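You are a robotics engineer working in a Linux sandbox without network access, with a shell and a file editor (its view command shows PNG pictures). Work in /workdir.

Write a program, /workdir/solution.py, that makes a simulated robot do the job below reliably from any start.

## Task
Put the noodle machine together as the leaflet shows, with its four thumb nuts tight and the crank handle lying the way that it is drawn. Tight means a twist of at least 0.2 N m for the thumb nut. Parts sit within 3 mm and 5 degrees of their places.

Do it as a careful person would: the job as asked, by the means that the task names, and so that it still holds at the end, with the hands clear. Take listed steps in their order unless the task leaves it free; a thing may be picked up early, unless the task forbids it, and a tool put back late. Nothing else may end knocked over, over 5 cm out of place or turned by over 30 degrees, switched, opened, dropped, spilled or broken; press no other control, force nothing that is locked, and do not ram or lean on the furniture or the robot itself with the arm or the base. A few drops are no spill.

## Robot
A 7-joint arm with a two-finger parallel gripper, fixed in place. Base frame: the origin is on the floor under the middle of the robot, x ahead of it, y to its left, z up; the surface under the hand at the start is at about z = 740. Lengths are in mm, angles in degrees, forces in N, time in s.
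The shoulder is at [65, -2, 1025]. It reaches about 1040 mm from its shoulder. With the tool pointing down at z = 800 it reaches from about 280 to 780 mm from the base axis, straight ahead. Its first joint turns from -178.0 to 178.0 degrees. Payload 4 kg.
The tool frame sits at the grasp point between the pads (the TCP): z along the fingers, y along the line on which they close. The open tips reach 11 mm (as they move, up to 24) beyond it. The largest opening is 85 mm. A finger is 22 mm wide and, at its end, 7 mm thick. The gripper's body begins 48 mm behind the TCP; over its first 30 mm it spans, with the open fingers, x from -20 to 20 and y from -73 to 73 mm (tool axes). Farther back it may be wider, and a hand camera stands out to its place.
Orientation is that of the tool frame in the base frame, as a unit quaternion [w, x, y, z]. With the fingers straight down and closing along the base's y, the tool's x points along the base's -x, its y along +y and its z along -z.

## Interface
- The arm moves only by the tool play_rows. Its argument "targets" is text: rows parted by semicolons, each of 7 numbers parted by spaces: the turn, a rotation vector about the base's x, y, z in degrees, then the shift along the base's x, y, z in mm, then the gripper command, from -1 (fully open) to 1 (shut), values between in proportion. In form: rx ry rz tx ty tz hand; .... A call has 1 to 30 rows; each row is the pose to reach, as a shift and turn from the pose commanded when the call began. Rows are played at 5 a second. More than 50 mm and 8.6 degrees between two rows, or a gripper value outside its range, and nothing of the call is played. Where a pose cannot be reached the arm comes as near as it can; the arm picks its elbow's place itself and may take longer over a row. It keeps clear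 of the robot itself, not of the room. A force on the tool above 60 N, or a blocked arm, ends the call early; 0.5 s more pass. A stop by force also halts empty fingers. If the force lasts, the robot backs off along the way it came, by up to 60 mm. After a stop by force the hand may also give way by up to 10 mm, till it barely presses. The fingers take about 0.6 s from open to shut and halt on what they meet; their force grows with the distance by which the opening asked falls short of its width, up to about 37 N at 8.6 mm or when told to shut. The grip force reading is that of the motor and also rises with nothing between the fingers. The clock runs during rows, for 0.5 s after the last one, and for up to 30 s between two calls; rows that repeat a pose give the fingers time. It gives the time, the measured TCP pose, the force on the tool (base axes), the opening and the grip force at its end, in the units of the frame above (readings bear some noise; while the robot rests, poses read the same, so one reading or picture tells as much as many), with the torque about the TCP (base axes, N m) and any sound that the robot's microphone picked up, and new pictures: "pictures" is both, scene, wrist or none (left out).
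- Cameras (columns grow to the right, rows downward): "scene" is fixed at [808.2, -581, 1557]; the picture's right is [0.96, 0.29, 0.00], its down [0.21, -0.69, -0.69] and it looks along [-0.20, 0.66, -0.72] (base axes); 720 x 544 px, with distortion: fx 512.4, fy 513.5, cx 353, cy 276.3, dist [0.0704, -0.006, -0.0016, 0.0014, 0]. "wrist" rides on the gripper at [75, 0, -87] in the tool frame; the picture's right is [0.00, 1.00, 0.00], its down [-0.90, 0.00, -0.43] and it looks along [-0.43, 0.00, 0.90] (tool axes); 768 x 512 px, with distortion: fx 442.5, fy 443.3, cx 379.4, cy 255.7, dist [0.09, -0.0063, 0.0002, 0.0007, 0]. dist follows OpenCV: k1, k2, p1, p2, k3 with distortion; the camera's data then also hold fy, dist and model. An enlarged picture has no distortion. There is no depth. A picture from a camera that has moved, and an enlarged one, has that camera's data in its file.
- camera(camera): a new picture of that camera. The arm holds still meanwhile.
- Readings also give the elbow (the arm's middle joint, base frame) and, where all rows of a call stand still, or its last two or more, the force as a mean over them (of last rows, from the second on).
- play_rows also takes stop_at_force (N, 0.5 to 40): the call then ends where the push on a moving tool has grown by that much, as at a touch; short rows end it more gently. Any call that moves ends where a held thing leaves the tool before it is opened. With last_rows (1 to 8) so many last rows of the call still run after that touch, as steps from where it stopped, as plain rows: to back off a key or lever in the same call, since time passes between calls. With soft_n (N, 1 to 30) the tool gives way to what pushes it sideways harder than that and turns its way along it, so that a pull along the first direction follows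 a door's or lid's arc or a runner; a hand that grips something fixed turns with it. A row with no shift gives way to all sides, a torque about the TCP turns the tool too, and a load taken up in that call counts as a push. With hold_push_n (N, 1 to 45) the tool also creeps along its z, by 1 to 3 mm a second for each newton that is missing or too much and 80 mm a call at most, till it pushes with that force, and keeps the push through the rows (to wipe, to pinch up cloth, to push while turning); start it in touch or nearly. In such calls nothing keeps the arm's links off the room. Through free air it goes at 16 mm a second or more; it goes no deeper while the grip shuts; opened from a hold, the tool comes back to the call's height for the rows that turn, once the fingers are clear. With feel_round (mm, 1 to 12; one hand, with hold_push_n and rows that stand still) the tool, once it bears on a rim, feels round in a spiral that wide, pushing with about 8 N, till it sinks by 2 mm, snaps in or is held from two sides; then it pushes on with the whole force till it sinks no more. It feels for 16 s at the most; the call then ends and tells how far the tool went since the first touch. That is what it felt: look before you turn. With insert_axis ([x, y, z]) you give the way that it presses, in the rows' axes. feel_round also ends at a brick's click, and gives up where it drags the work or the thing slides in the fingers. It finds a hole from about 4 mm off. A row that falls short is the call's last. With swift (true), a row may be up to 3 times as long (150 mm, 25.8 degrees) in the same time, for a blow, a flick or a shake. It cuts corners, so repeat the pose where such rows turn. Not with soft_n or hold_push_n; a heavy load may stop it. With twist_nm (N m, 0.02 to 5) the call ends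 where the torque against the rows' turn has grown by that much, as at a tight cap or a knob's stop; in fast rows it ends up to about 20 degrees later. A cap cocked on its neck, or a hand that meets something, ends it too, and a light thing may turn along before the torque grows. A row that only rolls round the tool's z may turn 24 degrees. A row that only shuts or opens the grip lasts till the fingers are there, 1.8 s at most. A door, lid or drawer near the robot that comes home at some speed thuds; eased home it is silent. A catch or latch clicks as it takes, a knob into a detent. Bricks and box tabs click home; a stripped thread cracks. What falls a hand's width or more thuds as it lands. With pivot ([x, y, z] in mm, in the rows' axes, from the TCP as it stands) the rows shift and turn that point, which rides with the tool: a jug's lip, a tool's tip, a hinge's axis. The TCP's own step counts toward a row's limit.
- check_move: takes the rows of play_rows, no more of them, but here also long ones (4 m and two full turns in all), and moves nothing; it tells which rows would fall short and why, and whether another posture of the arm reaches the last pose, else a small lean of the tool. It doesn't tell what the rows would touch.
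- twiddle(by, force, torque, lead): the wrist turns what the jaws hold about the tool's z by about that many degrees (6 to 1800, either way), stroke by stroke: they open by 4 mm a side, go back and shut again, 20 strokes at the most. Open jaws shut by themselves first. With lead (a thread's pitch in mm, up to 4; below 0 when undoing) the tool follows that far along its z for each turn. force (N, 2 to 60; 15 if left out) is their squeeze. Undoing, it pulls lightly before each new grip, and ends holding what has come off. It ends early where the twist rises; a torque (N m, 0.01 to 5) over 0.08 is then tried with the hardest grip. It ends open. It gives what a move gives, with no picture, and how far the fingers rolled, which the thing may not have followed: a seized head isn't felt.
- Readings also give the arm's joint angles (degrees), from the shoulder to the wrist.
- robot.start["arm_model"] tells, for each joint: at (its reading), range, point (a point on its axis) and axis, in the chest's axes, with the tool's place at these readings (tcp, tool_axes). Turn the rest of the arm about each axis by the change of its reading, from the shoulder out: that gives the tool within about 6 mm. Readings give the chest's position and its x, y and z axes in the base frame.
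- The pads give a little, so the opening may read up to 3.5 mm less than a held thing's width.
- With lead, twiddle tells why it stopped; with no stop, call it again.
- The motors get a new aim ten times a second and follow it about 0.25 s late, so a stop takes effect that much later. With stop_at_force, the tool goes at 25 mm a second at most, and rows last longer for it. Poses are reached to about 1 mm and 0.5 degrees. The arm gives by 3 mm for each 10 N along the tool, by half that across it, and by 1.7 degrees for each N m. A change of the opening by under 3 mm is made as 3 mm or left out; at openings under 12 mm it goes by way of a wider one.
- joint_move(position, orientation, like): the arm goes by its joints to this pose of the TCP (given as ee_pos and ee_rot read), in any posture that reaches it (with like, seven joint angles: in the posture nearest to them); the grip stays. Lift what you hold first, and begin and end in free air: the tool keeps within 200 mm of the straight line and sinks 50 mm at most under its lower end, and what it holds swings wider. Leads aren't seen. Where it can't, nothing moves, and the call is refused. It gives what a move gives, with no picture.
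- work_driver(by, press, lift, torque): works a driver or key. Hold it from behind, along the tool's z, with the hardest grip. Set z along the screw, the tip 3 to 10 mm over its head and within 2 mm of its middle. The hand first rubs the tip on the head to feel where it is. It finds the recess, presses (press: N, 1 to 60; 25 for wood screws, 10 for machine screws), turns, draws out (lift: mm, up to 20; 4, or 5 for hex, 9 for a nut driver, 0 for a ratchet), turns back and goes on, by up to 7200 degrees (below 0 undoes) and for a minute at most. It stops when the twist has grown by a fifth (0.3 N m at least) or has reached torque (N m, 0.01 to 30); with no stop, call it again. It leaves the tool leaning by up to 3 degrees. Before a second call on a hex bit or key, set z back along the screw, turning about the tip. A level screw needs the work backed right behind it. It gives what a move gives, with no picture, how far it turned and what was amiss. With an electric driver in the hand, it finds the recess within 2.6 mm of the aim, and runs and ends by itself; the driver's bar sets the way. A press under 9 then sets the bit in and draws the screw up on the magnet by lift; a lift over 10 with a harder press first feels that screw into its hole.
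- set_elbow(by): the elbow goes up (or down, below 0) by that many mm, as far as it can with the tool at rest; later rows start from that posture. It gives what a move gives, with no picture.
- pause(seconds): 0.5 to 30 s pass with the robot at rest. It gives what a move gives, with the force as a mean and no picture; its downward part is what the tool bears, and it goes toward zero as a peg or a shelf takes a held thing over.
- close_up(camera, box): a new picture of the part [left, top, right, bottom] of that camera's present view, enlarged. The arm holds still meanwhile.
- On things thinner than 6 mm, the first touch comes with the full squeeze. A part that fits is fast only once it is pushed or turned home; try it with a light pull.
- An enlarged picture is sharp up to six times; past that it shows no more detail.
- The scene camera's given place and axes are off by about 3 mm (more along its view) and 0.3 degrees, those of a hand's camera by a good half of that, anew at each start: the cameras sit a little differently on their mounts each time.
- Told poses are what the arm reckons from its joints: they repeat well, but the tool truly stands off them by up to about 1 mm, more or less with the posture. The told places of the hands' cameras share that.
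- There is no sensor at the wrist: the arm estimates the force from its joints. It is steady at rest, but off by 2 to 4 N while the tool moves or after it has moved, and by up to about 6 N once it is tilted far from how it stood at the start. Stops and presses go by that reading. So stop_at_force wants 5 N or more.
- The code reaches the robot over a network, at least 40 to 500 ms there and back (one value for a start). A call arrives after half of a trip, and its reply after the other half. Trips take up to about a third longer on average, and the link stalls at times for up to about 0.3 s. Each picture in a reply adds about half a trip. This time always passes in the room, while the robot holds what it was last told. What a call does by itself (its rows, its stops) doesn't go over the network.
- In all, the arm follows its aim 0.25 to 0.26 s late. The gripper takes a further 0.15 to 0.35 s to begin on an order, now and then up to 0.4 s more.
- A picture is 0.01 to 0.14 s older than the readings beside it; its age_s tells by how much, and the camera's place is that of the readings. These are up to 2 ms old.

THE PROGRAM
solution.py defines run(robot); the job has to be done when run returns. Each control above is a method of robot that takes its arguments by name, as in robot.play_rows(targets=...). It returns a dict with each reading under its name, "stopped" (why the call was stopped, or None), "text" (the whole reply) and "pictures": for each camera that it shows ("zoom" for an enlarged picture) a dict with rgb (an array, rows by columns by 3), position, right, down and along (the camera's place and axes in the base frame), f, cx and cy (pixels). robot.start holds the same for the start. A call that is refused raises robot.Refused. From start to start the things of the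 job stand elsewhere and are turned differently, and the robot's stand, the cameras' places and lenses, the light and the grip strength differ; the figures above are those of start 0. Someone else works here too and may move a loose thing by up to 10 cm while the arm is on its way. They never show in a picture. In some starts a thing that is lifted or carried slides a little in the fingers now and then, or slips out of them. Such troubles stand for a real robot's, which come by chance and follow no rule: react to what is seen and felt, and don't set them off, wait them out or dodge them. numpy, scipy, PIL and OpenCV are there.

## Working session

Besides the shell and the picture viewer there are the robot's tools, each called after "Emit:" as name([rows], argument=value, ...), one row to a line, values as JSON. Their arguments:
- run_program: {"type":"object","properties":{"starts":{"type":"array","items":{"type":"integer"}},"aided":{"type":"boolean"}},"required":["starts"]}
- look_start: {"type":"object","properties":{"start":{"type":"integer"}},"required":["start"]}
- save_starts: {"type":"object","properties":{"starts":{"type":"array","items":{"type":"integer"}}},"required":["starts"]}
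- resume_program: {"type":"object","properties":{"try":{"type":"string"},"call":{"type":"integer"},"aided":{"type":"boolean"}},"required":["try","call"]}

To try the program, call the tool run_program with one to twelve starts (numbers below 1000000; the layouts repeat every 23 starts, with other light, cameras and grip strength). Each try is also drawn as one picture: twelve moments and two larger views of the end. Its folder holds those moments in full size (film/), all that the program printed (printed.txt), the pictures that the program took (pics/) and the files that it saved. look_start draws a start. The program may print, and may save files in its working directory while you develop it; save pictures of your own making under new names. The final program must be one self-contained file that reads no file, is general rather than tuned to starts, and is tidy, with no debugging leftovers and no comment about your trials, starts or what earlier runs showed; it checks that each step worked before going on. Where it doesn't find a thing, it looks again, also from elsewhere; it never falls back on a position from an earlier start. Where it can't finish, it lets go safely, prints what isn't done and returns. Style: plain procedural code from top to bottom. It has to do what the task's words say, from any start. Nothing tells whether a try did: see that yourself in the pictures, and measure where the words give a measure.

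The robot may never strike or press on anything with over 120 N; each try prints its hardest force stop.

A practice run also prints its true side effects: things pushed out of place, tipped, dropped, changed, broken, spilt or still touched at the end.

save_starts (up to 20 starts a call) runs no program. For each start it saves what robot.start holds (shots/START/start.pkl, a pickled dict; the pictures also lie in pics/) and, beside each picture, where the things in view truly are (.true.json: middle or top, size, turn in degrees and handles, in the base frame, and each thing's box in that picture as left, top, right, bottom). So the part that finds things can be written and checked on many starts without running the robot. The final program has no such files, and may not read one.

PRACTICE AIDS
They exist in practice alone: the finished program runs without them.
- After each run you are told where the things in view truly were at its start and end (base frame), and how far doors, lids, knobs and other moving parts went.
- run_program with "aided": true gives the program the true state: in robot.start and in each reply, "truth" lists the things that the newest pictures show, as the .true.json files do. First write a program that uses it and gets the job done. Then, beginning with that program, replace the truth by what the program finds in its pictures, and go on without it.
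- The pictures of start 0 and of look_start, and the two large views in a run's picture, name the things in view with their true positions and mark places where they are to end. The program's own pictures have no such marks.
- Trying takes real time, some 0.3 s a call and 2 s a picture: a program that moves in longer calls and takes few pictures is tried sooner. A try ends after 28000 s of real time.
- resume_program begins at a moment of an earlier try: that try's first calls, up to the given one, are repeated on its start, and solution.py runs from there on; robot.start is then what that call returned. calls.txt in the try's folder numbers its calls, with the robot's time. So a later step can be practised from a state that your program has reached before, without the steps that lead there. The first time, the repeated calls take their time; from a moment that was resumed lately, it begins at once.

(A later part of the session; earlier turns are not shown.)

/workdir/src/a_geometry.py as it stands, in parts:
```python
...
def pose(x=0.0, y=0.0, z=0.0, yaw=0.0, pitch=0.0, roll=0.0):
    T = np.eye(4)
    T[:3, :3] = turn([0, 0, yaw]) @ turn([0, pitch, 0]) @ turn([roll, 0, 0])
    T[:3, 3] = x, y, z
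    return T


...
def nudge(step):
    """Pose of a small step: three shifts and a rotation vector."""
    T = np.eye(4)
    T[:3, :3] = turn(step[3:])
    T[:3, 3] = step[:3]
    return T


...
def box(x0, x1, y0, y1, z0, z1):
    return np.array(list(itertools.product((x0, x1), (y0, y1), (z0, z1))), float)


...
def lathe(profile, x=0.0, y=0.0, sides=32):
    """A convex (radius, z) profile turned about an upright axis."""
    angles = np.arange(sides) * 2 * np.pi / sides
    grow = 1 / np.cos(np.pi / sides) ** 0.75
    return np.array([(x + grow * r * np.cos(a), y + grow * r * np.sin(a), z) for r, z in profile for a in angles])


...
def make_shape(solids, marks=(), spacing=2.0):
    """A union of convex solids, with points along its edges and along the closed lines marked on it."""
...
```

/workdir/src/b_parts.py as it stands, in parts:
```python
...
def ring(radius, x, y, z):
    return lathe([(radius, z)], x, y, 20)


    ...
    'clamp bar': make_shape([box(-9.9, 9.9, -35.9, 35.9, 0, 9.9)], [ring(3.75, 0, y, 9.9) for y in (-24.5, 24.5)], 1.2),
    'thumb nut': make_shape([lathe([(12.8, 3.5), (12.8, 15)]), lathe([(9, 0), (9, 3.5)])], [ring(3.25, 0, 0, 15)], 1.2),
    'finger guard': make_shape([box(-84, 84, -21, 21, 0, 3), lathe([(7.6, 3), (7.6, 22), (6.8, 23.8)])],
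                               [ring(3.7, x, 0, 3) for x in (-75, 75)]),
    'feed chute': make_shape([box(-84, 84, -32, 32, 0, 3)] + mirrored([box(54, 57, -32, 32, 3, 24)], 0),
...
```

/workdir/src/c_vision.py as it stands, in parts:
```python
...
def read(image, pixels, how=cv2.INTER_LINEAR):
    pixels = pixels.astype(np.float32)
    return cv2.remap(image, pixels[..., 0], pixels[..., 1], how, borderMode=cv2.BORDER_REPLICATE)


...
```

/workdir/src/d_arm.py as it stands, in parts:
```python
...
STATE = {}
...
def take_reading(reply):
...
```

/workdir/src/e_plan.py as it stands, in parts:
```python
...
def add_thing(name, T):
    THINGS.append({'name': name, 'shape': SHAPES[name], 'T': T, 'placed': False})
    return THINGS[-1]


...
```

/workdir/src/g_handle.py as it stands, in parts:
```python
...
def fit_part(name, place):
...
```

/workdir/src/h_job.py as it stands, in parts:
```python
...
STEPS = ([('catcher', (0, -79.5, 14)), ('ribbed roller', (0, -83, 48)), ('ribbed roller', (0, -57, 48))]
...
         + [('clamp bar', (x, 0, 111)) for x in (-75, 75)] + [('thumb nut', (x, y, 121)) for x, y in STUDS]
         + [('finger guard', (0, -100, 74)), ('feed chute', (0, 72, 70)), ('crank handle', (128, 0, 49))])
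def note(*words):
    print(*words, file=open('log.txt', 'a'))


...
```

```bash
cd /workdir && cat src/e_plan.py src/f_survey.py
```

```text
# ---------------------------------------------------------------- choosing grasps and ways

THINGS = []
UPRIGHT = np.eye(4)
HALF_TURNS = [pose(), pose(yaw=180)]
ROLLS = [pose(roll=a) for a in (0, 15, -15, 30, -30, 38, -38, 45, -45)]
SYMMETRIES = {'catcher': [pose()], 'crank handle': [pose()], 'smooth roller': ROLLS[:5],
              'ribbed roller': [r @ h for r in ROLLS for h in HALF_TURNS],
              'thumb nut': [pose(yaw=a) for a in range(0, 360, 30)]}

# Where to take each part: x, y, the direction in which the jaws close, the width, heights for the finger tips, a cost.
HOLDS = {
    'catcher': [(0, -40.6, 90, 4.8, (17, 21), 0)] + [(x, y, 0, 2.5, (4,), 4) for x in (-65.65, 65.65) for y in (-20, 0, 20)]
    + [(x, 41.65, 90, 2.5, (4,), 3) for x in (-35, 0, 35)] + [(x, -41.65, 90, 2.5, (4,), 4) for x in (-45, 45)],
    'ribbed roller': [(0, 0, 90, 24.4, (-8, -5), 0)],
    'smooth roller': [(4, 0, 90, 37.7, (-12, -8), 0)],
    'bearing block': [(0, 0, 0, 21.6, (16, 22, 27, 30), 0), (0, 0, 90, 34, (16,), 1)],
    'clamp bar': [(0, 0, 0, 19.8, (1.5, 3.5), 0), (0, 0, 90, 71.8, (1.5, 3), 0.3)],
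    'thumb nut': [(0, 0, a, 25.6, (4,), 0) for a in range(0, 180, 30)],
    'finger guard': [(0, 0, a, 15.2, (6,), 0.2 * (a != 90)) for a in range(0, 180, 15)],
    'feed chute': [(x, y, 0, 3, (5,), abs(y) / 15) for x in (-55.5, 55.5) for y in (-15, 0, 15)]
    + [(x, 0, 90, 64, (1.5,), 1) for x in (-55.5, 55.5)],
    'crank handle': [(11.5, y, 0, 7, (2,), abs(y + 36) / 10) for y in (-36, -28, -42)] + [(42, -65.5, 90, 18, (2,), 3)],
}


def add_thing(name, T):
    THINGS.append({'name': name, 'shape': SHAPES[name], 'T': T, 'placed': False})
    return THINGS[-1]


def obstacles(*left_out):
    return [(t['shape'], t['T']) for t in THINGS if t['T'] is not None and not any(t is other for other in left_out)]


def skin_of(shape):
    if 'skin' not in shape:
        shape['skin'] = np.vstack([skin(solid, 5) for solid in shape['solids']])
    return shape['skin']


def grasps_of(name):
    """The tool's poses in the part's axes, leaning about the line on which the jaws close."""
    grasps = []
    for x, y, closing, width, floors, cost in HOLDS[name]:
        for flip, lean, (rank, floor) in itertools.product((0, 180), (0, 8, 16, 24, 32, 40, 47), enumerate(floors)):
            sine = np.sin(np.radians(lean))
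            G = pose(x, y, floor, closing - 90 + flip) @ pose(8 * sine, 0, 11 * sine, pitch=-lean) @ DOWN @ pose(z=-tip_length(width))
            grasps.append({'G': G, 'width': width, 'lean': lean, 'fetch only': cost >= 3, 'cost': cost + 0.4 * rank + (lean / 30) ** 2})
    return grasps


def room(T, width, things, way=(0, 0, 1)):
    """The hand's least distance from the things as it comes along the way to this pose."""
    points, least = apply(T, hand_shape(width)['skin']), 5.0
    for distance in (0, 8, 20, 40, 70):
        least = clearance(points + distance * np.array(way), things, least)
        if least < 0.7:
            return 0.0
    return least


def crowding(gap):
    return (max(0.0, 4 - gap) / 1.6) ** 2 if gap > 0 else np.inf


def look_pose(T):
    return T @ pose(z=-70)


def rate_pick(thing, grasp):
    """The cost of taking the thing with this grasp, and how far to open for it."""
    T, width, others = thing['T'] @ grasp['G'], grasp['width'], obstacles(thing)
    if apply(T, hand_shape(width)['skin'])[:, 2].min() < TABLE + 0.7 or joints_for(look_pose(T)) is None:
        return np.inf, None
    best = 0.0, None
    for margin in (10, 7, 5, 3.5):
        opening = float(np.clip(width + 2 * margin, 14, 85))
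        if min(margin, 5) > best[0]:
            best = max(best, (min(margin, room(T, opening, others + [(thing['shape'], thing['T'])])), opening), key=lambda b: b[0])
    if best[0] and clearance(apply(look_pose(T), hand_shape(85)['skin']), others) < 8:
        return np.inf, None
    return crowding(best[0]), best[1]


def release_width(width):
    return float(np.clip(width + 5, 14, 85))


def rate_place(thing, T, width, drops):
    """The cost of letting go with the tool at T, and how far above it the hand has to stay."""
    best = np.inf, None
    for drop in drops:
        if drop / 3 < best[0]:
            cost = drop / 3 + crowding(room(shifted(T, [0, 0, drop]), release_width(width), obstacles(thing)))
            best = min(best, (cost, drop), key=lambda b: b[0])
    return best


def plan_move(thing, goals, drops=(0,), staging=False, limit=16.0):
    """The cheapest grasp with which the thing can be taken and brought to one of the goals (pose, cost)."""
    options = []
    for grasp in grasps_of(thing['name']):
        if not staging and (grasp['fetch only'] or thing['name'] == 'thumb nut' and grasp['lean']):
            continue
        cost = grasp['cost'] + strain(thing['T'] @ grasp['G'])
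        if cost < limit:
            for goal, extra in goals:
                T = goal @ grasp['G']
                options.append((cost + extra + max(strain(T), strain(shifted(T, [0, 0, 60]))), len(options), grasp, goal))
    best = None
    for cost, _, grasp, goal in sorted(options, key=lambda option: option[:2]):
        if cost >= limit:
            break
        if 'opening' not in grasp:
            grasp['crowding'], grasp['opening'] = rate_pick(thing, grasp)
        if cost + grasp['crowding'] < limit:
            more, drop = rate_place(thing, goal @ grasp['G'], grasp['width'], drops)
            if cost + grasp['crowding'] + more < limit:
                limit = cost + grasp['crowding'] + more
                best = dict(grasp, goal=goal, drop=drop, total=limit)
    return best


def goals_for(name, T):
    return [(T @ S, (abs(S[2, 1]) * 1.5) ** 2) for S in SYMMETRIES.get(name, HALF_TURNS)]


# ---------------------------------------------------------------- moving about and looking

PART_COUNTS = {'catcher': 1, 'finger guard': 1, 'feed chute': 1, 'crank handle': 1, 'clamp bar': 2, 'bearing block': 4, 'thumb nut': 4}
OVERVIEW = [(36, 400, 22), (0, 420, 22), (-34, 480, 22), (-30, 700, 32), (0, 680, 28), (28, 680, 32)]
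OVERHEAD = 1070.0


def named(name):
    return [thing for thing in THINGS if thing['name'] == name]


def carried_points():
    points, held = hand_shape(STATE['width'])['skin'][::5], STATE['held']
    return points if held is None else np.vstack([points, apply(STATE['in hand'], skin_of(held['shape'])[::2])])


def travel(goal):
    """Go to a pose by the lowest way that keeps the hand and its load well clear of everything."""
    points, things = carried_points(), obstacles(STATE['held'])
    low = max(STATE['tool'][2, 3], goal[2, 3])
    for rise, inward in ((0, 0), (25, 0), (50, 0), (80, 0), (110, 0), (80, 70), (150, 0), (150, 80), (220, 60), (300, 100)):
        height = min(low + rise, max(low, 1150))
        path = route(goal, height, inward)
        swept = [apply(T, points) for T in path if T[2, 3] > height - 0.1]
        if all(p[:, 2].min() > TABLE + 30 and clearance(p, things, 20) >= 20 for p in swept):
            break
    reply = follow(path)
    note('travel rise %d' % rise, reply['stopped'], np.round(pose_error(goal), 1), np.round(reply['joint angles']))
    q = joints_for(goal)
    if q is not None and reply['elbow'][2] < STATE['shoulder'][2] + UPPER_ARM * np.cos(np.radians(q[1])) - 25 and not reply['stopped']:
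        take_reading(STATE['robot'].set_elbow(by=300))
        note('  elbow', np.round(pose_error(goal), 1), np.round(STATE['reply']['joint angles']))
    if reply['stopped'] or pose_error(goal)[0] > 8:
        raise Trouble('the arm was stopped on its way')


def look():
    view = make_view(STATE['robot'].camera(camera='wrist')['pictures']['wrist'])
    view.update(T=view['told'] @ STATE['camera error'], hand=[(hand_shape(STATE['width']), STATE['tool'])])
    return view


def look_from(T):
    travel(T)
    return look()


def aimed_at(point, distance, twist=0.0, lean=0.0):
    """The tool pose whose camera has the point in the middle of its picture."""
    azimuth, radius = to_polar(pose(*point), 0)[:2]
    T = from_polar([azimuth, radius, point[2], 0, -lean, twist])
    return within_reach(T @ pose(*-apply(WRIST_CAMERA, [0, -0.12 * distance, distance])))


def level(T):
    """Axes at T that are turned only about the upright."""
    return pose(*T[:3, 3], heading(T, 0 if abs(T[2, 0]) < 0.7 else 1))


def refit(name, T, views, others, reach=5.0):
    turning = 0 if name == 'thumb nut' else min(8.0, 150 * reach / SHAPES[name]['radius'] / 2)
    return fit(SHAPES[name], T, views, ON_TABLE, [reach, reach, 0, 0, 0, turning], level(T), others)


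def overlaps(name, T, things):
    """Whether a part at T would lie in or under one of the things."""
    points = apply(T, SHAPES[name]['points'][::4])
    return any(blocked(shape, place, points, T[:3, 3] + [0, 0, 5000]).mean() > 0.15 for shape, place in things)


def matches(name, search, count, rest=UPRIGHT, left_out=None):
    """Fitted poses of the part that lie clear of the known things, the best first."""
    things, found = obstacles(left_out), []
    for T in candidates(name, rest, search, count):
        if not overlaps(name, T, things):
            found.append(refit(name, T, search['views'], search['blockers']))
    return sorted(found, key=lambda match: -match[1])


def green_spot(scene):
    red, green, blue = np.moveaxis(scene['rgb'], 2, 0)
    mask = ((green > 1.35 * red) & (green > 1.08 * blue) & (green > 25) & (blue > 0.9 * red)).astype(np.uint8)
    count, _, stats, middles = cv2.connectedComponentsWithStats(cv2.morphologyEx(mask, cv2.MORPH_CLOSE, np.ones((5, 5))))
    if count > 1 and stats[1:, cv2.CC_STAT_AREA].max() > 1000:
        return on_plane(scene, middles[1 + np.argmax(stats[1:, cv2.CC_STAT_AREA])], TABLE + 35)[0]
    return None


def find_leaflet(scene, middle, views):
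    """The leaflet is paler and warmer than the table round the frame."""
    around = np.vstack([ring(radius, *middle[:2], TABLE) for radius in (170, 190, 210)])
    tint = np.log((scene['rgb'] + 3) / (np.median(read(scene['rgb'], project(scene, around)[None])[0], axis=0) + 3))
    warmth = tint[..., 0] - tint[..., 2]
    paper = ((tint[..., 1] > -0.35) & (warmth > 0.035) & (warmth < 0.4) & (tint[..., 0] - tint[..., 1] < 0.17)).astype(np.uint8)
    for operation, size in ((cv2.MORPH_OPEN, 3), (cv2.MORPH_CLOSE, 21), (cv2.MORPH_OPEN, 31), (cv2.MORPH_DILATE, 11)):
        paper = cv2.morphologyEx(paper, operation, np.ones((size, size)))
    search = search_area([dict(scene, directions=edge_directions(scene) * paper[..., None])], middle, 560)
    found = []
    for T in candidates('leaflet', UPRIGHT, search, 6):
        T, score = fit(SHAPES['leaflet'], T, [scene], [40, 8, 3, 0.3, 0.3, 3], [50, 6, 0, 0, 0, 2])
        T, more = fit(SHAPES['leaflet'], pose(*T[:2, 3], TABLE, heading(T)), views, ON_TABLE, [16, 12, 0, 0, 0, 2])
        found.append((T, score + more))
    T, score = max(found, key=lambda match: match[1])
    note('leaflet', np.round(T[:3, 3]), round(heading(T)), np.round([f[1] for f in found], 2))
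    return T if score > 0.5 else None


def calibrate(frame, views):
    """Find how the wrist camera sits on its mount from the frame as it shows from several sides."""
    seen = []
    for view in views:
        T, score = fit(frame['shape'], frame['T'], [view], [5, 5, 5, 2, 2, 2], [4, 4, 0, 0, 0, 1])
        if score > 0.3 and len(visible_edges(frame['shape'], T, view)) > 500:
            seen.append((view['told'], inverse(view['T']) @ T))

    def misfit(x):
        T = frame['T'] @ nudge(x[6:])
        errors = [step_of(inverse(T) @ told @ nudge(x[:6]) @ relative) / [0.5, 0.5, 0.5, 0.1, 0.1, 0.1] for told, relative in seen]
        return np.concatenate(errors + [x[:6] / [1.2, 1.2, 1.2, 0.15, 0.15, 0.15], [(T[2, 3] - TABLE) / 0.4], T[2, :2] / 0.0005])

    x = least_squares(misfit, np.zeros(12), loss='soft_l1').x
    note('calibration', len(seen), np.round(x, 2), np.round(misfit(x), 1))
    STATE['camera error'], frame['T'] = nudge(x[:6]), frame['T'] @ nudge(x[6:])
    for view in views:
        view['T'] = view['told'] @ STATE['camera error']


def add_rollers(cradle, views):
    for name, y, z in CRADLE_NOTCHES:
        tries = [fit(SHAPES[name], cradle['T'] @ pose(0, y, z) @ S, views, [5, 0.2, 0.2, 0.01, 0.05, 0.05], [7, 0, 0, 0, 0, 0],
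                     others=obstacles()) for S in HALF_TURNS]
        note(name, [(np.round((inverse(cradle['T']) @ T)[:3, 3], 1), round(s, 2)) for T, s in tries])
        add_thing(name, max(tries, key=lambda match: match[1])[0])


def survey(scene):
    """Look the table over and list the frame, the leaflet and the parts."""
    middle = green_spot(scene)
    azimuth = to_polar(STATE['tool'] if middle is None else pose(*middle), 0)[0]
    views = [look_from(from_polar([azimuth + side, radius, OVERHEAD, 0, -lean, 0])) for side, radius, lean in OVERVIEW]
    T, score = matches('frame', search_area(views, middle, 300), 3)[0]
    note('frame', np.round(T[:3, 3], 1), round(heading(T), 1), round(score, 2))
    frame = add_thing('frame', T)
    leaflet = find_leaflet(scene, middle, views)
    if leaflet is not None:
        add_thing('leaflet', leaflet)
    views += [look_from(aimed_at(apply(T, [10, -10, 50]), 370, twist)) for twist in (100, 0, -100)]
    calibrate(frame, views)
    search = search_area(views, middle, 640, obstacles())
    T, score = matches('cradle', search, 4)[0]
    note('cradle', np.round(T[:3, 3], 1), round(heading(T), 1), round(score, 2))
    add_rollers(add_thing('cradle', T), views)
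    for name, count in PART_COUNTS.items():
        found = matches(name, search, 2 * count + 2)
        note(name, [(*np.round(T[:2, 3]).astype(int).tolist(), round(heading(T)), round(float(s), 2)) for T, s in found])
        for T, score in found:
            if len(named(name)) < count and score > 0.3 and not overlaps(name, T, obstacles()):
                add_thing(name, T)
```

```bash
cd /workdir && cat src/g_handle.py src/h_job.py; cat dev/env.py dev/build.sh; cat /tmp/t6.py; ls dev runs
```

```text
# ---------------------------------------------------------------- taking and setting down

DROPS = (0, 3, 6, 10, 15)
# How far above its place a part still hangs free of the machine.
ENTRY = {'catcher': 8, 'ribbed roller': 30, 'smooth roller': 19, 'clamp bar': 22, 'thumb nut': 12, 'finger guard': 12, 'feed chute': 12}


def holding(width):
    return max(0.8, width - 4.2) < STATE['width'] < width + 2.0


def feel_to(T, force=10.0):
    """Move gently to a pose; tells whether the hand met something on the way."""
    return bool(follow([T], 5.0, stop_at_force=force)['stopped'])


def raise_hand(height, pace=25.0):
    return follow([within_reach(shifted(STATE['tool'], [0, 0, h])) for h in np.linspace(0, height, 5)[1:]], pace)


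def sight(thing):
    """Fit a loose thing to a new picture; tells whether it is there."""
    view = look()
    T, score = refit(thing['name'], thing['T'], [view], obstacles(thing), 6.0)
    if 'roller' in thing['name']:
        cradle = named('cradle')[0]
        was = cradle['T']
        cradle['T'], more = refit('cradle', was, [view], obstacles(cradle), 4.0)
        note('  cradle', np.round(step_of(inverse(was) @ cradle['T']), 1), round(more, 2), 'free fit', np.round(step_of(inverse(thing['T']) @ T), 1), round(score, 2))
        for roller in THINGS:
            if 'roller' in roller['name'] and not roller['placed']:
                roller['T'] = cradle['T'] @ inverse(was) @ roller['T']
        T, score = fit(thing['shape'], thing['T'], [view], [5, 0.02, 0.02, 0.01, 0.01, 0.01], [5, 0, 0, 0, 0, 0], others=obstacles(thing))
    note('  sight', thing['name'], np.round(step_of(inverse(thing['T']) @ T), 1), round(score, 2))
    if score < 0.12:
        return False
    thing['T'] = T
    return True


def take(thing, plan):
    T = thing['T'] @ plan['G']
    set_opening(plan['opening'])
    follow([shifted(T, [0, 0, 45]), shifted(T, [0, 0, 20])], 20.0)
    met = feel_to(T)
    note('  down', met, np.round(step_of(inverse(T) @ STATE['tool']), 1))
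    if met:
        raise Trouble('the fingers met something')
    settle(T)
    before = STATE['tool']
    reply = set_opening(0)
    note('  closed', reply['grip_width'], reply['gripper_force'], np.round(step_of(inverse(before) @ STATE['tool']), 1), reply['force'])
    if not holding(plan['width']):
        raise Trouble('the fingers missed the ' + thing['name'])
    STATE.update({'held': thing, 'in hand': inverse(plan['G'])})
    reply = raise_hand(40)
    note('  lifted', reply['grip_width'], reply['force'], reply['wrist_torque'], reply['stopped'])
    if not holding(plan['width']):
        raise Trouble('the %s slipped out' % thing['name'])


def sight_load(view, width):
    thing, tool = STATE['held'], STATE['tool']
    pads = tool @ pose(z=tip_length(width) - 6)
    turning = 3 if thing['name'] == 'finger guard' else 0.5
    T, score = fit(thing['shape'], tool @ STATE['in hand'], [view], [2, 0.5, 2, turning, 3, turning], [5, 0, 5, 0, 6, 0], pads, obstacles(thing))
    note('  load', np.round(step_of(inverse(pads) @ T @ inverse(tool @ STATE['in hand']) @ pads), 1), round(score, 2))
    if score > 0.2:
        STATE['in hand'] = inverse(tool) @ T


def sight_frame(view):
    frame, held = named('frame')[0], STATE['held']
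    others = obstacles(frame, held) + ([] if held is None else [(held['shape'], STATE['tool'] @ STATE['in hand'])])
    T, score = fit(frame['shape'], frame['T'], [view], [2, 2, 1, 0.001, 0.001, 1], [3, 3, 0, 0, 0, 1], others=others)
    note('  frame', np.round(step_of(inverse(frame['T']) @ T), 2), round(score, 2))
    if score < 0.25:
        raise Trouble('the frame is not where it was')
    move = T @ inverse(frame['T'])
    for thing in THINGS:
        if thing is frame or thing['placed']:
            thing['T'] = move @ thing['T']


def line_up(seat, offset, width):
    """Hold the part at the offset from its seat (both in the frame's axes), as the camera sees the two."""
    frame = named('frame')[0]
    for _ in range(3):
        view = look()
        sight_load(view, width)
        sight_frame(view)
        T = frame['T'] @ shifted(seat, offset) @ inverse(STATE['in hand'])
        off, turned = pose_error(T)
        settle(T)
        if off < 1.5 and turned < 1:
            break
    return frame['T'] @ seat @ inverse(STATE['in hand'])


def let_go(width):
    thing = STATE['held']
    thing['T'] = STATE['tool'] @ STATE['in hand']
    set_opening(release_width(width))
    STATE['held'] = None


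def fit_part(name, place):
    frame = named('frame')[0]
    options = [(plan_move(t, goals_for(name, frame['T'] @ pose(*place)), DROPS), t) for t in named(name) if not t['placed']]
    plan, thing = min(options, key=lambda o: o[0]['total'] if o[0] else np.inf)
    note('STEP', name, place, 'cost %.1f lean %d drop %d opening %d' % (plan['total'], plan['lean'], plan['drop'], plan['opening']), 't=%.0f' % STATE['reply']['time'])
    seat = inverse(frame['T']) @ plan['goal']
    STATE['grip'] = -1.0
    travel(look_pose(thing['T'] @ plan['G']))
    if not sight(thing):
        raise Trouble('not there')
    take(thing, plan)
    entry = ENTRY.get(name, 111 - place[2])
    hover = np.array([-24.0 * -1, 0, 0]) if name == 'crank handle' else np.array([0, 0, entry])
    way = hover / np.linalg.norm(hover)
    travel(frame['T'] @ shifted(seat, hover + 10 * way) @ plan['G'])
    T = line_up(seat, hover + 5 * way, plan['width'])
    way = frame['T'][:3, :3] @ way
    met = feel_to(shifted(T, way * (plan['drop'] or -1.5)), 10)
    note('  placed', met, np.round(frame['T'][:3, :3].T @ (STATE['tool'][:3, 3] - T[:3, 3]), 1), STATE['reply']['force'], STATE['reply']['text'][-150:] if met else '')
    if name == 'thumb nut':
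        for _ in range(6):
            reply = take_reading(STATE['robot'].twiddle(by=1800, force=20, torque=0.35, lead=1.0))
            note('  twiddle', np.round(frame['T'][:3, :3].T @ (STATE['tool'][:3, 3] - T[:3, 3]), 1), reply['text'])
            if reply['stopped']:
                break
    let_go(plan['width'])
    thing.update(T=frame['T'] @ seat, placed=True)
    raise_hand(60 + plan['drop'] * 0)
    view = look()
    sight_frame(view)
    T, score = fit(thing['shape'], thing['T'], [view], [2, 2, 2, 1, 1, 1], [2, 2, 4, 0, 0, 0], others=obstacles(thing))
    note('  check', np.round(step_of(inverse(thing['T']) @ T), 1), round(score, 2))


# ---------------------------------------------------------------- the job

STEPS = ([('catcher', (0, -79.5, 14)), ('ribbed roller', (0, -83, 48)), ('ribbed roller', (0, -57, 48))]
         + [('bearing block', (x, 0, 32)) for x in (-75, 75)] + [('smooth roller', (0, 0, 58))]
         + [('bearing block', (x, 0, 71)) for x in (-75, 75)] + [('smooth roller', (0, 0, 97))]
         + [('clamp bar', (x, 0, 111)) for x in (-75, 75)] + [('thumb nut', (x, y, 121)) for x, y in STUDS]
         + [('finger guard', (0, -100, 74)), ('feed chute', (0, 72, 70)), ('crank handle', (128, 0, 49))])


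def note(*words):
    print(*words, file=open('log.txt', 'a'))


def run(robot):
    STATE.update({'robot': robot, 'grip': -1.0, 'held': None, 'camera error': np.eye(4),
                  'shoulder': np.array(robot.start['chest position']) + [60, 0, 0]})
    take_reading(robot.start)
    survey(make_view(robot.start['pictures']['scene']))
    for name, place in STEPS:
        fit_part(name, place)
import glob, time, sys
exec(open('/workdir/dev/tools.py').read())
for f in sorted(glob.glob('/workdir/src/*.py')): exec(compile(open(f).read(), f, 'exec'))
def getview(path, width=85):
    v = make_view(loadpic(path)); v['name'] = path
    if 'scene' not in path and 'zoom' not in path: v['hand'] = [(hand_shape(width), v['T'] @ inverse(WRIST_CAMERA))]
    return v
def truth(s):
    return json.load(open(glob.glob(f'/workdir/shots/{s%23}/pics/*scene*.true.json')[0]))['things']
def draw(view, items, sc=1, gain=1.4, crop=None):
    im = np.clip(255*(view['rgb']/255)**(1/gain),0,255).astype(np.uint8)
    im = cv2.resize(im,None,fx=sc,fy=sc,interpolation=cv2.INTER_CUBIC); allp=[]
    for shape,T in items:
        idx = visible_edges(shape,T,view,[it for it in items if it[1] is not T])
        if not len(idx): continue
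        pr = edge_profiles(shape,T,view,idx,3); off,m = nearest_edges(pr,1.0); allp.append(pr['pixels'])
        for p,mm in zip(pr['pixels'],m):
            q=((p+0.5)*sc-0.5)*16
            cv2.circle(im,(int(q[0]),int(q[1])),12,(0,255,255) if mm>0.25 else (255,0,0),-1,cv2.LINE_AA,4)
    if crop and allp:
        a=np.vstack(allp); lo=np.maximum(0,(a.min(0)-crop)*sc).astype(int); hi=((a.max(0)+crop)*sc).astype(int)
        im=im[lo[1]:hi[1],lo[0]:hi[0]]
    return im
#!/bin/bash
# usage: dev/build.sh [extra files appended after the library]
cd /workdir; cat src/*.py "$@" > solution.py; python3 -c "import ast;ast.parse(open('solution.py').read())"
exec(open('/workdir/dev/env.py').read())
STATE['shoulder']=np.array([60,0,1025.])
STEPS=[('catcher',(0,-79.5,14)),('ribbed roller',(0,-57,48)),('ribbed roller',(0,-83,48)),('bearing block',(-75,0,32)),('bearing block',(75,0,32)),('smooth roller',(0.4,0,58)),
 ('bearing block',(-75,0,71)),('bearing block',(75,0,71)),('smooth roller',(0.4,0,97)),('clamp bar',(-75,0,111)),('clamp bar',(75,0,111)),('finger guard',(0,-100,74)),('feed chute',(0,72,70)),('crank handle',(128,0,49))]
def world(s):
    THINGS.clear(); th=truth(s)
    scene=getview(glob.glob(f'shots/{s}/pics/*scene.png')[0]); F=[t for t in th if 'frame' in t['name']][0]['centre']
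    c=[fit(SHAPES['leaflet'],T,[scene],[40,8,3,0.3,0.3,3],[50,4,0,0,0,2]) for T in candidates('leaflet',pose(),search_area([scene],F,500),10)]
    T,f=max(c,key=lambda c:c[1]); add_thing('leaflet',T)
    for t in th:
        n={'noodle machine frame':'frame','noodle catcher':'catcher'}.get(t['name'],t['name'])
        if n not in SHAPES: continue
        if 'roller' in n: continue
        m=SHAPES[n]['middle']; add_thing(n,pose(*t['centre'][:2],740,t['yaw'])@pose(-m[0],-m[1]))
    sm=[np.array(t['centre']) for t in th if 'smooth' in t['name']]; rb=[np.array(t['centre']) for t in th if 'ribbed' in t['name']]
    d=np.mean(rb,0)-np.mean(sm,0); C=pose(*np.mean(rb,0)[:2],740,np.degrees(np.arctan2(d[1],d[0]))-90)@pose(0,-69)
    add_thing('cradle',C)
    for n,y,z in CRADLE_NOTCHES: add_thing(n,C@pose(0,y,z))
    return f
if __name__=='__main__':
  W={}
  for s in range(23):
    f=world(s); W[s]=[(t['name'],t['T']) for t in THINGS]; Fr=[t for t in THINGS if t['name']=='frame'][0]['T']; out=[]; t0=time.time()
    for name,p in STEPS:
        ps=[(plan_move(t,goals_for(name,Fr@pose(*p)),(0,3,6,10,15)),t) for t in THINGS if t['name']==name and not t['placed']]
        if not ps: out.append('?'); continue
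        pl,t=min(ps,key=lambda x:x[0]['total'] if x[0] else 99)
        out.append('%s:%.0f/L%d/d%d'%(name.split()[-1][:3],pl['total'],pl['lean'],pl['drop']) if pl else name.split()[-1].upper())
        t['T']=Fr@pose(*p); t['placed']=True
    print(s,'%.2f'%f,' '.join(out).replace('/L0','').replace('/d0',''),'%.0fs'%(time.time()-t0))
  pickle.dump(W,open('/tmp/worlds.pkl','wb'))
dev:
build.sh
bundle.py
env.py
fit_frame.py
fit_parts.py
kin.py
lib0.py
mont.py
tools.py

runs:
003_start0
004_start0
005_start0
006_start0
007_start3
008_start0
008_start12
008_start16
008_start9
009_start0
010_start0
011_start0
012_start0
```

```bash
cd /workdir && cat runs/012_start0/log.txt | cut -c1-260 | tail -150; tail -30 runs/012_start0/calls.txt | cut -c1-200; ls -la /tmp/worlds.pkl
```

```text
force: [-0.3, 1.8, 0.4]
mean force: [-0.15, 1.73, 0.56]
wrist_torque: [-0.31, -0.04, -0.06]
grip_width: 38.3
gripper_force: 0.1
joint angles: [52.9, 46.5, 38.1, 73.4, -27.6, 69.2, -168.9]
elbow: [250.8, 242.1, 1312.0]
chest position: [0.1, -0.0, 1025.1]
chest axes: [[1.0, 0.0, 0.0], [0.0, 1.0, 0.0], [0.0, 0.0, 1.0]]
fingers rolled: 900.0
strokes: 6
  twiddle [-2.7  1.4 -2.3] time: 890.4
ee_pos: [536.9, 313.5, 888.0]
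ee_rot: [0.003, 0.925, -0.38, 0.006]
force: [-0.2, 3.0, 0.6]
mean force: [-0.21, 3.12, 0.51]
wrist_torque: [-0.56, -0.25, -0.17]
grip_width: 38.9
gripper_force: 0.1
joint angles: [39.5, 43.0, 11.2, 72.9, -7.5, 64.8, -72.7]
elbow: [285.8, 178.9, 1331.9]
chest position: [0.1, -0.0, 1025.1]
chest axes: [[1.0, 0.0, 0.0], [0.0, 1.0, 0.0], [0.0, 0.0, 1.0]]
fingers rolled: 476.0
strokes: 5
stopped: the twist at the wrist rose to the torque asked for
  frame [ 0.48  0.08  0.3  -0.   -0.    0.03] 0.58
  check [-0.4  0.8 -1.9 -0.4  0.2 -0. ] 0.58
STEP thumb nut (75, -24.5, 121) cost 0.0 lean 0 drop 0 opening 45 t=894
travel rise 0 None [1.9 0.3] [ 25.  33.  21. 106. -17.  44. -85.]
  sight thumb nut [-0.3  0.4 -1.  -0.  -0.   0. ] 0.44
  down False [ 0.3  0.5 -0.1  0.2  0.1 -0.2]
  closed 25.6 36.5 [ 0.1  0.1 -0.1 -0.  -0.  -0. ] [-1.0, 2.3, 0.2]
  lifted 25.6 [0.7, 2.5, -1.6] [-0.57, 0.04, -0.19] None
travel rise 25 None [0.7 0.2] [ 27.  43.  19.  70. -14.  69. -82.]
  load [-1.8  0.3  1.   0.   0.5  0. ] 0.44
  frame [-0.22  0.04  0.04 -0.   -0.    0.  ] 0.55
  load [-0.  -0.2  0.4  0.1 -0.1  0. ] 0.45
  frame [-0.05  0.12  0.01 -0.   -0.    0.01] 0.57
  placed False [-1.5  0.9  3.7] [-3.0, 4.3, 8.1] 
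  twiddle [-1.6  1.1  2.5] time: 979.9
ee_pos: [610.9, 173.0, 893.1]
ee_rot: [0.005, -0.137, 0.991, -0.002]
force: [-2.7, 3.7, -0.1]
mean force: [-2.44, 3.55, -1.03]
wrist_torque: [-0.55, -0.36, -0.12]
grip_width: 38.3
gripper_force: 0.1
joint angles: [37.1, 47.1, 39.6, 72.0, -29.4, 70.4, -161.6]
elbow: [311.9, 182.0, 1308.0]
chest position: [0.1, -0.0, 1025.1]
chest axes: [[1.0, 0.0, 0.0], [0.0, 1.0, 0.0], [0.0, 0.0, 1.0]]
fingers rolled: 810.0
strokes: 6
  twiddle [-1.9  0.8  0.4] time: 1052.2
ee_pos: [610.4, 173.0, 891.0]
ee_rot: [0.001, -0.134, 0.991, -0.003]
force: [-1.2, 0.4, 0.0]
mean force: [-1.25, 0.42, -0.11]
wrist_torque: [-0.19, -0.22, -0.03]
grip_width: 38.0
gripper_force: 0.1
joint angles: [37.1, 47.5, 39.6, 71.7, -29.4, 70.8, -162.0]
elbow: [313.9, 182.9, 1305.9]
chest position: [0.1, -0.0, 1025.1]
chest axes: [[1.0, 0.0, 0.0], [0.0, 1.0, 0.0], [0.0, 0.0, 1.0]]
fingers rolled: 900.0
strokes: 6
  twiddle [-2.1  1.1 -0.2] time: 1104.1
ee_pos: [610.5, 173.4, 890.4]
ee_rot: [0.004, 0.933, -0.361, 0.004]
force: [-0.8, 3.1, -2.3]
mean force: [-0.98, 3.11, -2.24]
wrist_torque: [-0.73, -0.25, 0.08]
grip_width: 38.0
gripper_force: 0.0
joint angles: [23.0, 43.7, 10.2, 70.8, -7.0, 66.0, -55.0]
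elbow: [331.1, 108.8, 1328.1]
chest position: [0.1, -0.0, 1025.1]
chest axes: [[1.0, 0.0, 0.0], [0.0, 1.0, 0.0], [0.0, 0.0, 1.0]]
fingers rolled: 450.0
strokes: 5
stopped: the twist at the wrist rose to the torque asked for
  frame [ 0.03 -0.09 -0.44 -0.   -0.    0.06] 0.51
  check [-0.5  0.9 -1.7  0.  -0.1  0. ] 0.55
STEP thumb nut (75, 24.5, 121) cost 0.8 lean 0 drop 0 opening 45 t=1107
travel rise 0 None [1.7 0.2] [ 47.  22. -10. 128.   7.  31. -32.]
  sight thumb nut [-0.2 -0.1 -0.8  0.  -0.   0.9] 0.42
  down False [-0.1  0.  -0.5 -0.4 -0.2 -0.2]
  closed 25.6 36.8 [-0.2  0.3 -0.   0.   0.  -0. ] [-1.9, 1.8, 1.9]
  lifted 25.6 [-1.3, 2.9, 0.2] [-0.52, -0.26, -0.2] None
travel rise 25 None [0.6 0.3] [ 21.  49.   3.  56.  -2.  75. -32.]
  load [-0.8  1.1  1.7  0.  -0.3 -0. ] 0.66
  frame [ 0.4  -0.    0.58 -0.   -0.   -0.02] 0.61
  load [ 0.8 -0.6 -0.9 -0.1 -0.  -0. ] 0.69
  frame [ 0.   -0.   -0.11 -0.   -0.   -0.02] 0.6
  load [ 0.  -0.   0.1 -0.  -0.  -0. ] 0.67
  frame [-0.02  0.04  0.01  0.   -0.    0.02] 0.6
  placed True [-1.2 -0.7  4.1] [-3.9, 1.6, 1.0] ]
stopped in row 6: the force on the tool changed by as much as was asked; the commanded pose now lies on the row's line, as far along as the tool got
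  twiddle [-0.2  0.2  2.2] time: 1199.7
ee_pos: [645.0, 208.5, 892.3]
ee_rot: [-0.001, -0.224, 0.975, -0.008]
force: [-1.1, 2.0, -1.6]
mean force: [-1.11, 1.9, -1.58]
wrist_torque: [-0.37, -0.21, -0.04]
grip_width: 38.3
gripper_force: 0.0
joint angles: [34.1, 52.4, 34.2, 58.3, -26.3, 76.4, -158.9]
elbow: [341.1, 183.1, 1279.1]
chest position: [0.1, -0.0, 1025.1]
chest axes: [[1.0, 0.0, 0.0], [0.0, 1.0, 0.0], [0.0, 0.0, 1.0]]
fingers rolled: 860.0
strokes: 6
  twiddle [0.  0.  0.3] time: 1259.0
ee_pos: [645.0, 208.2, 890.4]
ee_rot: [-0.006, -0.219, 0.976, -0.003]
force: [-2.7, 1.6, -1.1]
mean force: [-2.7, 1.6, -1.19]
wrist_torque: [-0.42, -0.56, -0.05]
grip_width: 38.0
gripper_force: 0.0
joint angles: [33.5, 52.7, 33.9, 57.7, -26.7, 77.0, -159.3]
elbow: [345.1, 181.0, 1277.0]
chest position: [0.1, -0.0, 1025.1]
chest axes: [[1.0, 0.0, 0.0], [0.0, 1.0, 0.0], [0.0, 0.0, 1.0]]
fingers rolled: 720.0
strokes: 5
  twiddle [ 0.2  0.2 -1.6] time: 1324.2
ee_pos: [645.2, 208.2, 888.5]
ee_rot: [0.003, 0.99, 0.139, -0.004]
force: [-1.7, 2.6, 0.6]
mean force: [-1.75, 2.61, 0.63]
wrist_torque: [-0.54, -0.21, -0.13]
grip_width: 38.0
gripper_force: 0.0
joint angles: [18.0, 50.5, -3.7, 57.1, 3.3, 72.9, -5.4]
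elbow: [369.9, 95.0, 1292.0]
chest position: [0.1, -0.0, 1025.1]
chest axes: [[1.0, 0.0, 0.0], [0.0, 1.0, 0.0], [0.0, 0.0, 1.0]]
fingers rolled: 604.0
strokes: 6
stopped: the twist at the wrist rose to the torque asked for
  frame [ 0.1   0.3  -0.11  0.   -0.   -0.  ] 0.56
  check [-0.6 -1.2 -2.4  0.2  0.3 -0. ] 0.53
STEP finger guard (0, -100, 74) cost 0.3 lean 16 drop 0 opening 35 t=1327
travel rise 0 None [0.4 0.2] [ 30.  63. -20.  44.   7.  64.  46.]
  sight finger guard [ 0.2 -0.7  0.9  0.   0.1  0.1] 0.7
  down False [-0.6  0.  -0.8  0.1  0.1  0. ]
  closed 17.6 36.9 [-0.4 -0.2  1.1 -0.2 -0.1  0.5] [-0.8, 4.1, -0.6]
359 1122.4 s play_rows
360 1126.3 s play_rows
361 1126.5 s camera
362 1127.7 s play_rows
363 1128.6 s play_rows
364 1129.5 s play_rows
365 1129.7 s camera
366 1130.9 s play_rows
367 1131.8 s play_rows
368 1132.7 s play_rows
369 1132.8 s camera
370 1134.0 s play_rows
371 1134.9 s play_rows
372 1135.8 s play_rows
373 1137.8 s play_rows
374 1199.7 s twiddle
375 1259.0 s twiddle
376 1324.2 s twiddle
377 1325.5 s play_rows
378 1327.1 s play_rows
379 1327.3 s camera
380 1331.2 s play_rows
381 1331.4 s camera
382 1333.5 s play_rows
383 1335.2 s play_rows
384 1337.0 s play_rows
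385 1337.9 s play_rows
386 1338.8 s play_rows
387 1339.7 s play_rows
388 1341.2 s play_rows
-rw-r--r-- 1 agent agent 71051 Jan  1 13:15 /tmp/worlds.pkl
```

View /workdir/start0/pics/000_scene.png

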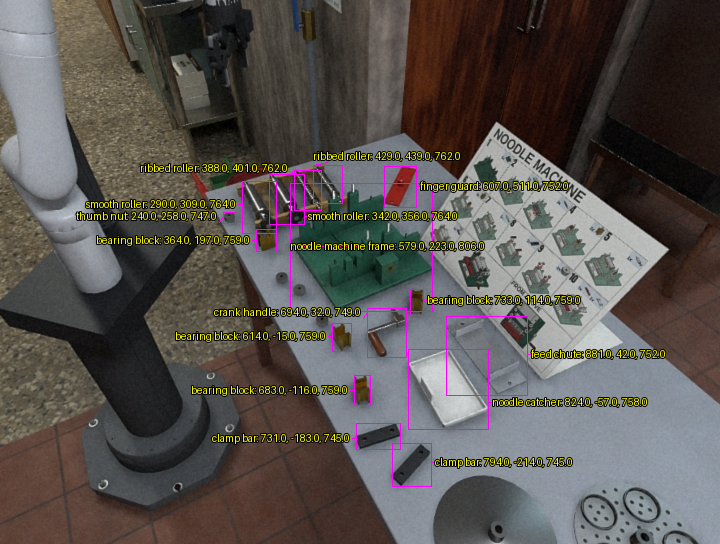

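```bash
cd /workdir && python3 - <<'E'
import re
p='src/b_parts.py'; s=open(p).read()
s=s.replace("make_shape([lathe([(12.8, 3.5), (12.8, 15)]), lathe([(9, 0), (9, 3.5)])], [ring(3.25, 0, 0, 15)], 1.2)",
 "make_shape([lathe([(12.55, 3.8), (12.55, 14.9)]), lathe([(8, 0), (8, 3.8)])], [ring(3.0, 0, 0, 14.9)], 1.2)")
s=s.replace("make_shape([box(-84, 84, -21, 21, 0, 3), lathe([(7.6, 3), (7.6, 22), (6.8, 23.8)])],\n                               [ring(3.7, x, 0, 3) for x in (-75, 75)])",
 "make_shape([box(-83.9, 83.9, -20.9, 20.9, 0, 3.1), lathe([(7.5, 3.1), (7.5, 18)]),\n                                lathe([(7.5, 18), (8.8, 19.5), (8.8, 21), (7, 23.8)])], [ring(3.7, x, 0, 3.1) for x in (-75, 75)])")
open(p,'w').write(s)
p='src/e_plan.py'; s=open(p).read()
s=s.replace("(0, 0, a, 15.2, (6,)","(0, 0, a, 17.6, (6,)").replace("(0, 0, a, 25.6, (4,)","(0, 0, a, 25.3, (4,)")
open(p,'w').write(s)
E
cat > /tmp/res1.py <<'E'


def run(robot):
    STATE.update({'robot': robot, 'grip': -1.0, 'held': None, 'camera error': nudge([-0.6,0.7,-0.3,-0.06,-0.08,-0.17]),
                  'shoulder': np.array([60.1, 0, 1025.1])})
    take_reading(robot.start)
    F = pose(573.9,242.8,740,-44.2)
    add_thing('frame', F); add_thing('leaflet', pose(847,161,740,-47)); add_thing('cradle', pose(356.7,373.5,740,-48.3))
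    for name, place in STEPS[:-3]:
        add_thing(name, F @ pose(*place))['placed'] = True
    add_thing('finger guard', pose(607,511,740,87)); add_thing('feed chute', pose(881,42,740,132)); add_thing('crank handle', pose(705,70,740,-50))
    for name, place in STEPS[-3:]:
        try:
            fit_part(name, place)
        except Trouble as e:
            note('TROUBLE', e); break
E
dev/build.sh /tmp/res1.py; sed -n 376,381p runs/012_start0/calls.txt; grep -n "crank" runs/012_start0/log.txt | head -3 | cut -c1-250
```

```text
376 1324.2 s twiddle
377 1325.5 s play_rows
378 1327.1 s play_rows
379 1327.3 s camera
380 1331.2 s play_rows
381 1331.4 s camera
25:crank handle [(705, 70, -50, 0.44)]
```

Emit:
resume_program(try="012_start0", call=379)

```text
start 0: the program ran to its end; ended at 1428 s after 73 calls; force stops 0; side effects: none; picture: runs/013_start0/film.png
truly, at the start (base frame, mm): noodle machine frame middle [579.0, 223.0, 806.0], turned -44.0 degrees; bearing block middle [364.0, 197.0, 759.0], turned -43.0 degrees; bearing block middle [614.0, -15.0, 759.0], turned -134.0 degrees; bearing block middle [733.0, 114.0, 759.0], turned 13.0 degrees; bearing block middle [683.0, -116.0, 759.0], turned -151.0 degrees; smooth roller middle [290.0, 309.0, 764.0], turned 43.0 degrees; ribbed roller middle [388.0, 401.0, 762.0], turned -138.0 degrees; clamp bar middle [731.0, -183.0, 745.0], turned -54.0 degrees; smooth roller middle [342.0, 356.0, 764.0], turned 43.0 degrees; ribbed roller middle [429.0, 439.0, 762.0], turned -138.0 degrees; clamp bar middle [794.0, -214.0, 745.0], turned -28.0 degrees; noodle catcher middle [824.0, -57.0, 758.0], turned -51.0 degrees; finger guard middle [607.0, 511.0, 752.0], turned 87.0 degrees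; feed chute middle [881.0, 42.0, 752.0], turned -48.0 degrees; crank handle middle [694.0, 32.0, 749.0], turned -50.0 degrees; thumb nut middle [240.0, 258.0, 747.0], turned -57.0 degrees
truly, at the end (base frame, mm): noodle machine frame middle [579.0, 223.0, 806.0], turned -44.0 degrees; bearing block middle [520.0, 296.0, 791.0], turned -44.0 degrees; bearing block middle [628.0, 190.0, 830.0], turned -44.0 degrees; bearing block middle [628.0, 190.0, 791.0], turned 136.0 degrees; bearing block middle [521.0, 295.0, 830.0], turned -44.0 degrees; smooth roller middle [578.0, 240.0, 798.0], turned 47.0 degrees; ribbed roller middle [517.0, 183.0, 788.0], turned -134.0 degrees; clamp bar middle [520.0, 294.0, 856.0], turned -45.0 degrees; smooth roller middle [577.0, 240.0, 837.0], turned 47.0 degrees; ribbed roller middle [534.0, 202.0, 788.0], turned 46.0 degrees; clamp bar middle [628.0, 190.0, 856.0], turned -45.0 degrees; noodle catcher middle [519.0, 186.0, 772.0], turned -45.0 degrees; finger guard middle [504.0, 171.0, 826.0], turned -44.0 degrees; feed chute middle [624.0, 295.0, 822.0], turned -44.0 degrees; crank handle middle [692.0, 100.0, 749.0], turned -49.0 degrees; thumb nut middle [645.0, 208.0, 868.0], turned -114.0 degrees
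```

```bash
cd /workdir && cat runs/013_start0/log.txt | cut -c1-260; ls runs/013_start0/pics | grep png; cat runs/013_start0/printed.txt
```

```text
STEP finger guard (0, -100, 74) cost 0.3 lean 16 drop 0 opening 37 t=1327
travel rise 0 None [1.  0.1] [ 30.  64. -20.  43.   7.  64.  47.]
  sight finger guard [ 0.1 -0.1  0.7  0.   0.1 -0.1] 0.71
  down False [-0.3 -0.1  0.3  0.   0.1  0. ]
  closed 17.6 37.1 [ 0.2 -0.  -0.2  0.   0.   0. ] [-2.5, 2.8, 1.6]
  lifted 17.6 [-1.0, 3.5, -2.1] [-0.53, -0.02, -0.12] None
travel rise 80 None [1.6 0.1] [ 45.  32.  20. 103.   7.  42. -77.]
  load [ 1.1 -0.5 -0.5  0.2 -0.1  0.5] 0.71
  frame [-0.12 -0.06  0.31  0.   -0.    0.07] 0.53
  load [-0.3  0.8  0.4 -0.1  0.   0. ] 0.71
  frame [ 0.05 -0.01 -0.01  0.   -0.   -0.12] 0.51
  placed False [0.3 0.3 1. ] [-3.0, 1.5, 7.2] 
  frame [-0.06 -0.38 -1.1  -0.   -0.    0.11] 0.56
  check [ 0.   0.1  1.7 -0.2 -0.2  0.1] 0.61
STEP feed chute (0, 72, 70) cost 3.0 lean 24 drop 0 opening 23 t=1361
travel rise 25 None [1.  0.3] [ -6.  64. -16.  44.  -2.  54.  44.]
  sight feed chute [-2.1  0.4 -1.3  0.   0.   0.2] 0.62
  down False [-0.3  0.  -1.1  0.1 -0.1  0. ]
  closed 4.0 33.5 [-0.  -0.3 -0.  -0.1 -0.1 -0. ] [-1.7, 1.2, -1.6]
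  lifted 4.0 [-1.7, 2.3, -1.1] [-0.5, -0.15, -0.34] None
travel rise 80 None [0.8 0.1] [ 22.  40. -12.  90.   3.  27.  14.]
  load [ 1.3  0.3 -1.1  1.1 -1.3  0.7] 0.66
  frame [ 0.62  0.9   0.57  0.   -0.   -0.09] 0.63
  load [ 0.4  0.1 -1.   0.5  0.2  0.3] 0.68
  frame [ 0.8   0.19 -0.3   0.   -0.   -0.03] 0.67
  placed False [ 0.6 -0.   2.9] [-3.2, -1.0, 5.8] 
  frame [-1.25 -0.07  0.69  0.    0.   -0.05] 0.64
  check [-1.2  0.3 -0.5  0.6  0.1  0.2] 0.61
STEP crank handle (128, 0, 49) cost 0.4 lean 16 drop 0 opening 27 t=1395
travel rise 50 None [1.4 0.3] [-11.  45. -14.  84.  -1.  40.  43.]
  sight crank handle [-0.3 -0.3 -1.5  0.   0.   0.1] 0.49
  down False [ 0.3  0.2 -1.5 -0.4  0.1  0.2]
  closed 7.9 36.8 [ 0.1  0.1 -0.2 -0.   0.   0. ] [-0.8, 2.1, -0.2]
  lifted 7.9 [-1.2, 2.4, -2.6] [-0.55, -0.28, -0.37] None
travel rise 50 None [1.1 0.2] [ -5.  48. -15.  82.   1.  39.  41.]
  load [-1.   0.3 -0.1  0.4  0.8 -0.3] 0.58
  frame [-0.22 -1.12 -1.06 -0.    0.    0.3 ] 0.46
  load [-0.8  0.   1.6  0.  -1.3  0.3] 0.61
  frame [ 0.07  0.13  0.23 -0.    0.   -0.03] 0.5
  load [ 0.   0.   0.6 -0.1 -0.6 -0.1] 0.62
  frame [-0.04 -0.02 -0.19 -0.    0.   -0.01] 0.51
  placed True [24.9 -0.4  1.3] [0.6, 1.6, -2.5] ]
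stopped in row 5: the force on the tool changed by as much as was asked; the commanded pose now lies on the row's line, as far along as the tool got
  frame [ 0.32  0.    0.46 -0.    0.    0.05] 0.58
  check [-1.1  1.1  0.   0.  -0.5 -0.1] 0.2
427_wrist.png
429_wrist.png
439_wrist.png
443_wrist.png
450_wrist.png
452_wrist.png
462_wrist.png
466_wrist.png
474_wrist.png
476_wrist.png
486_wrist.png
490_wrist.png
494_wrist.png
501_wrist.png
```

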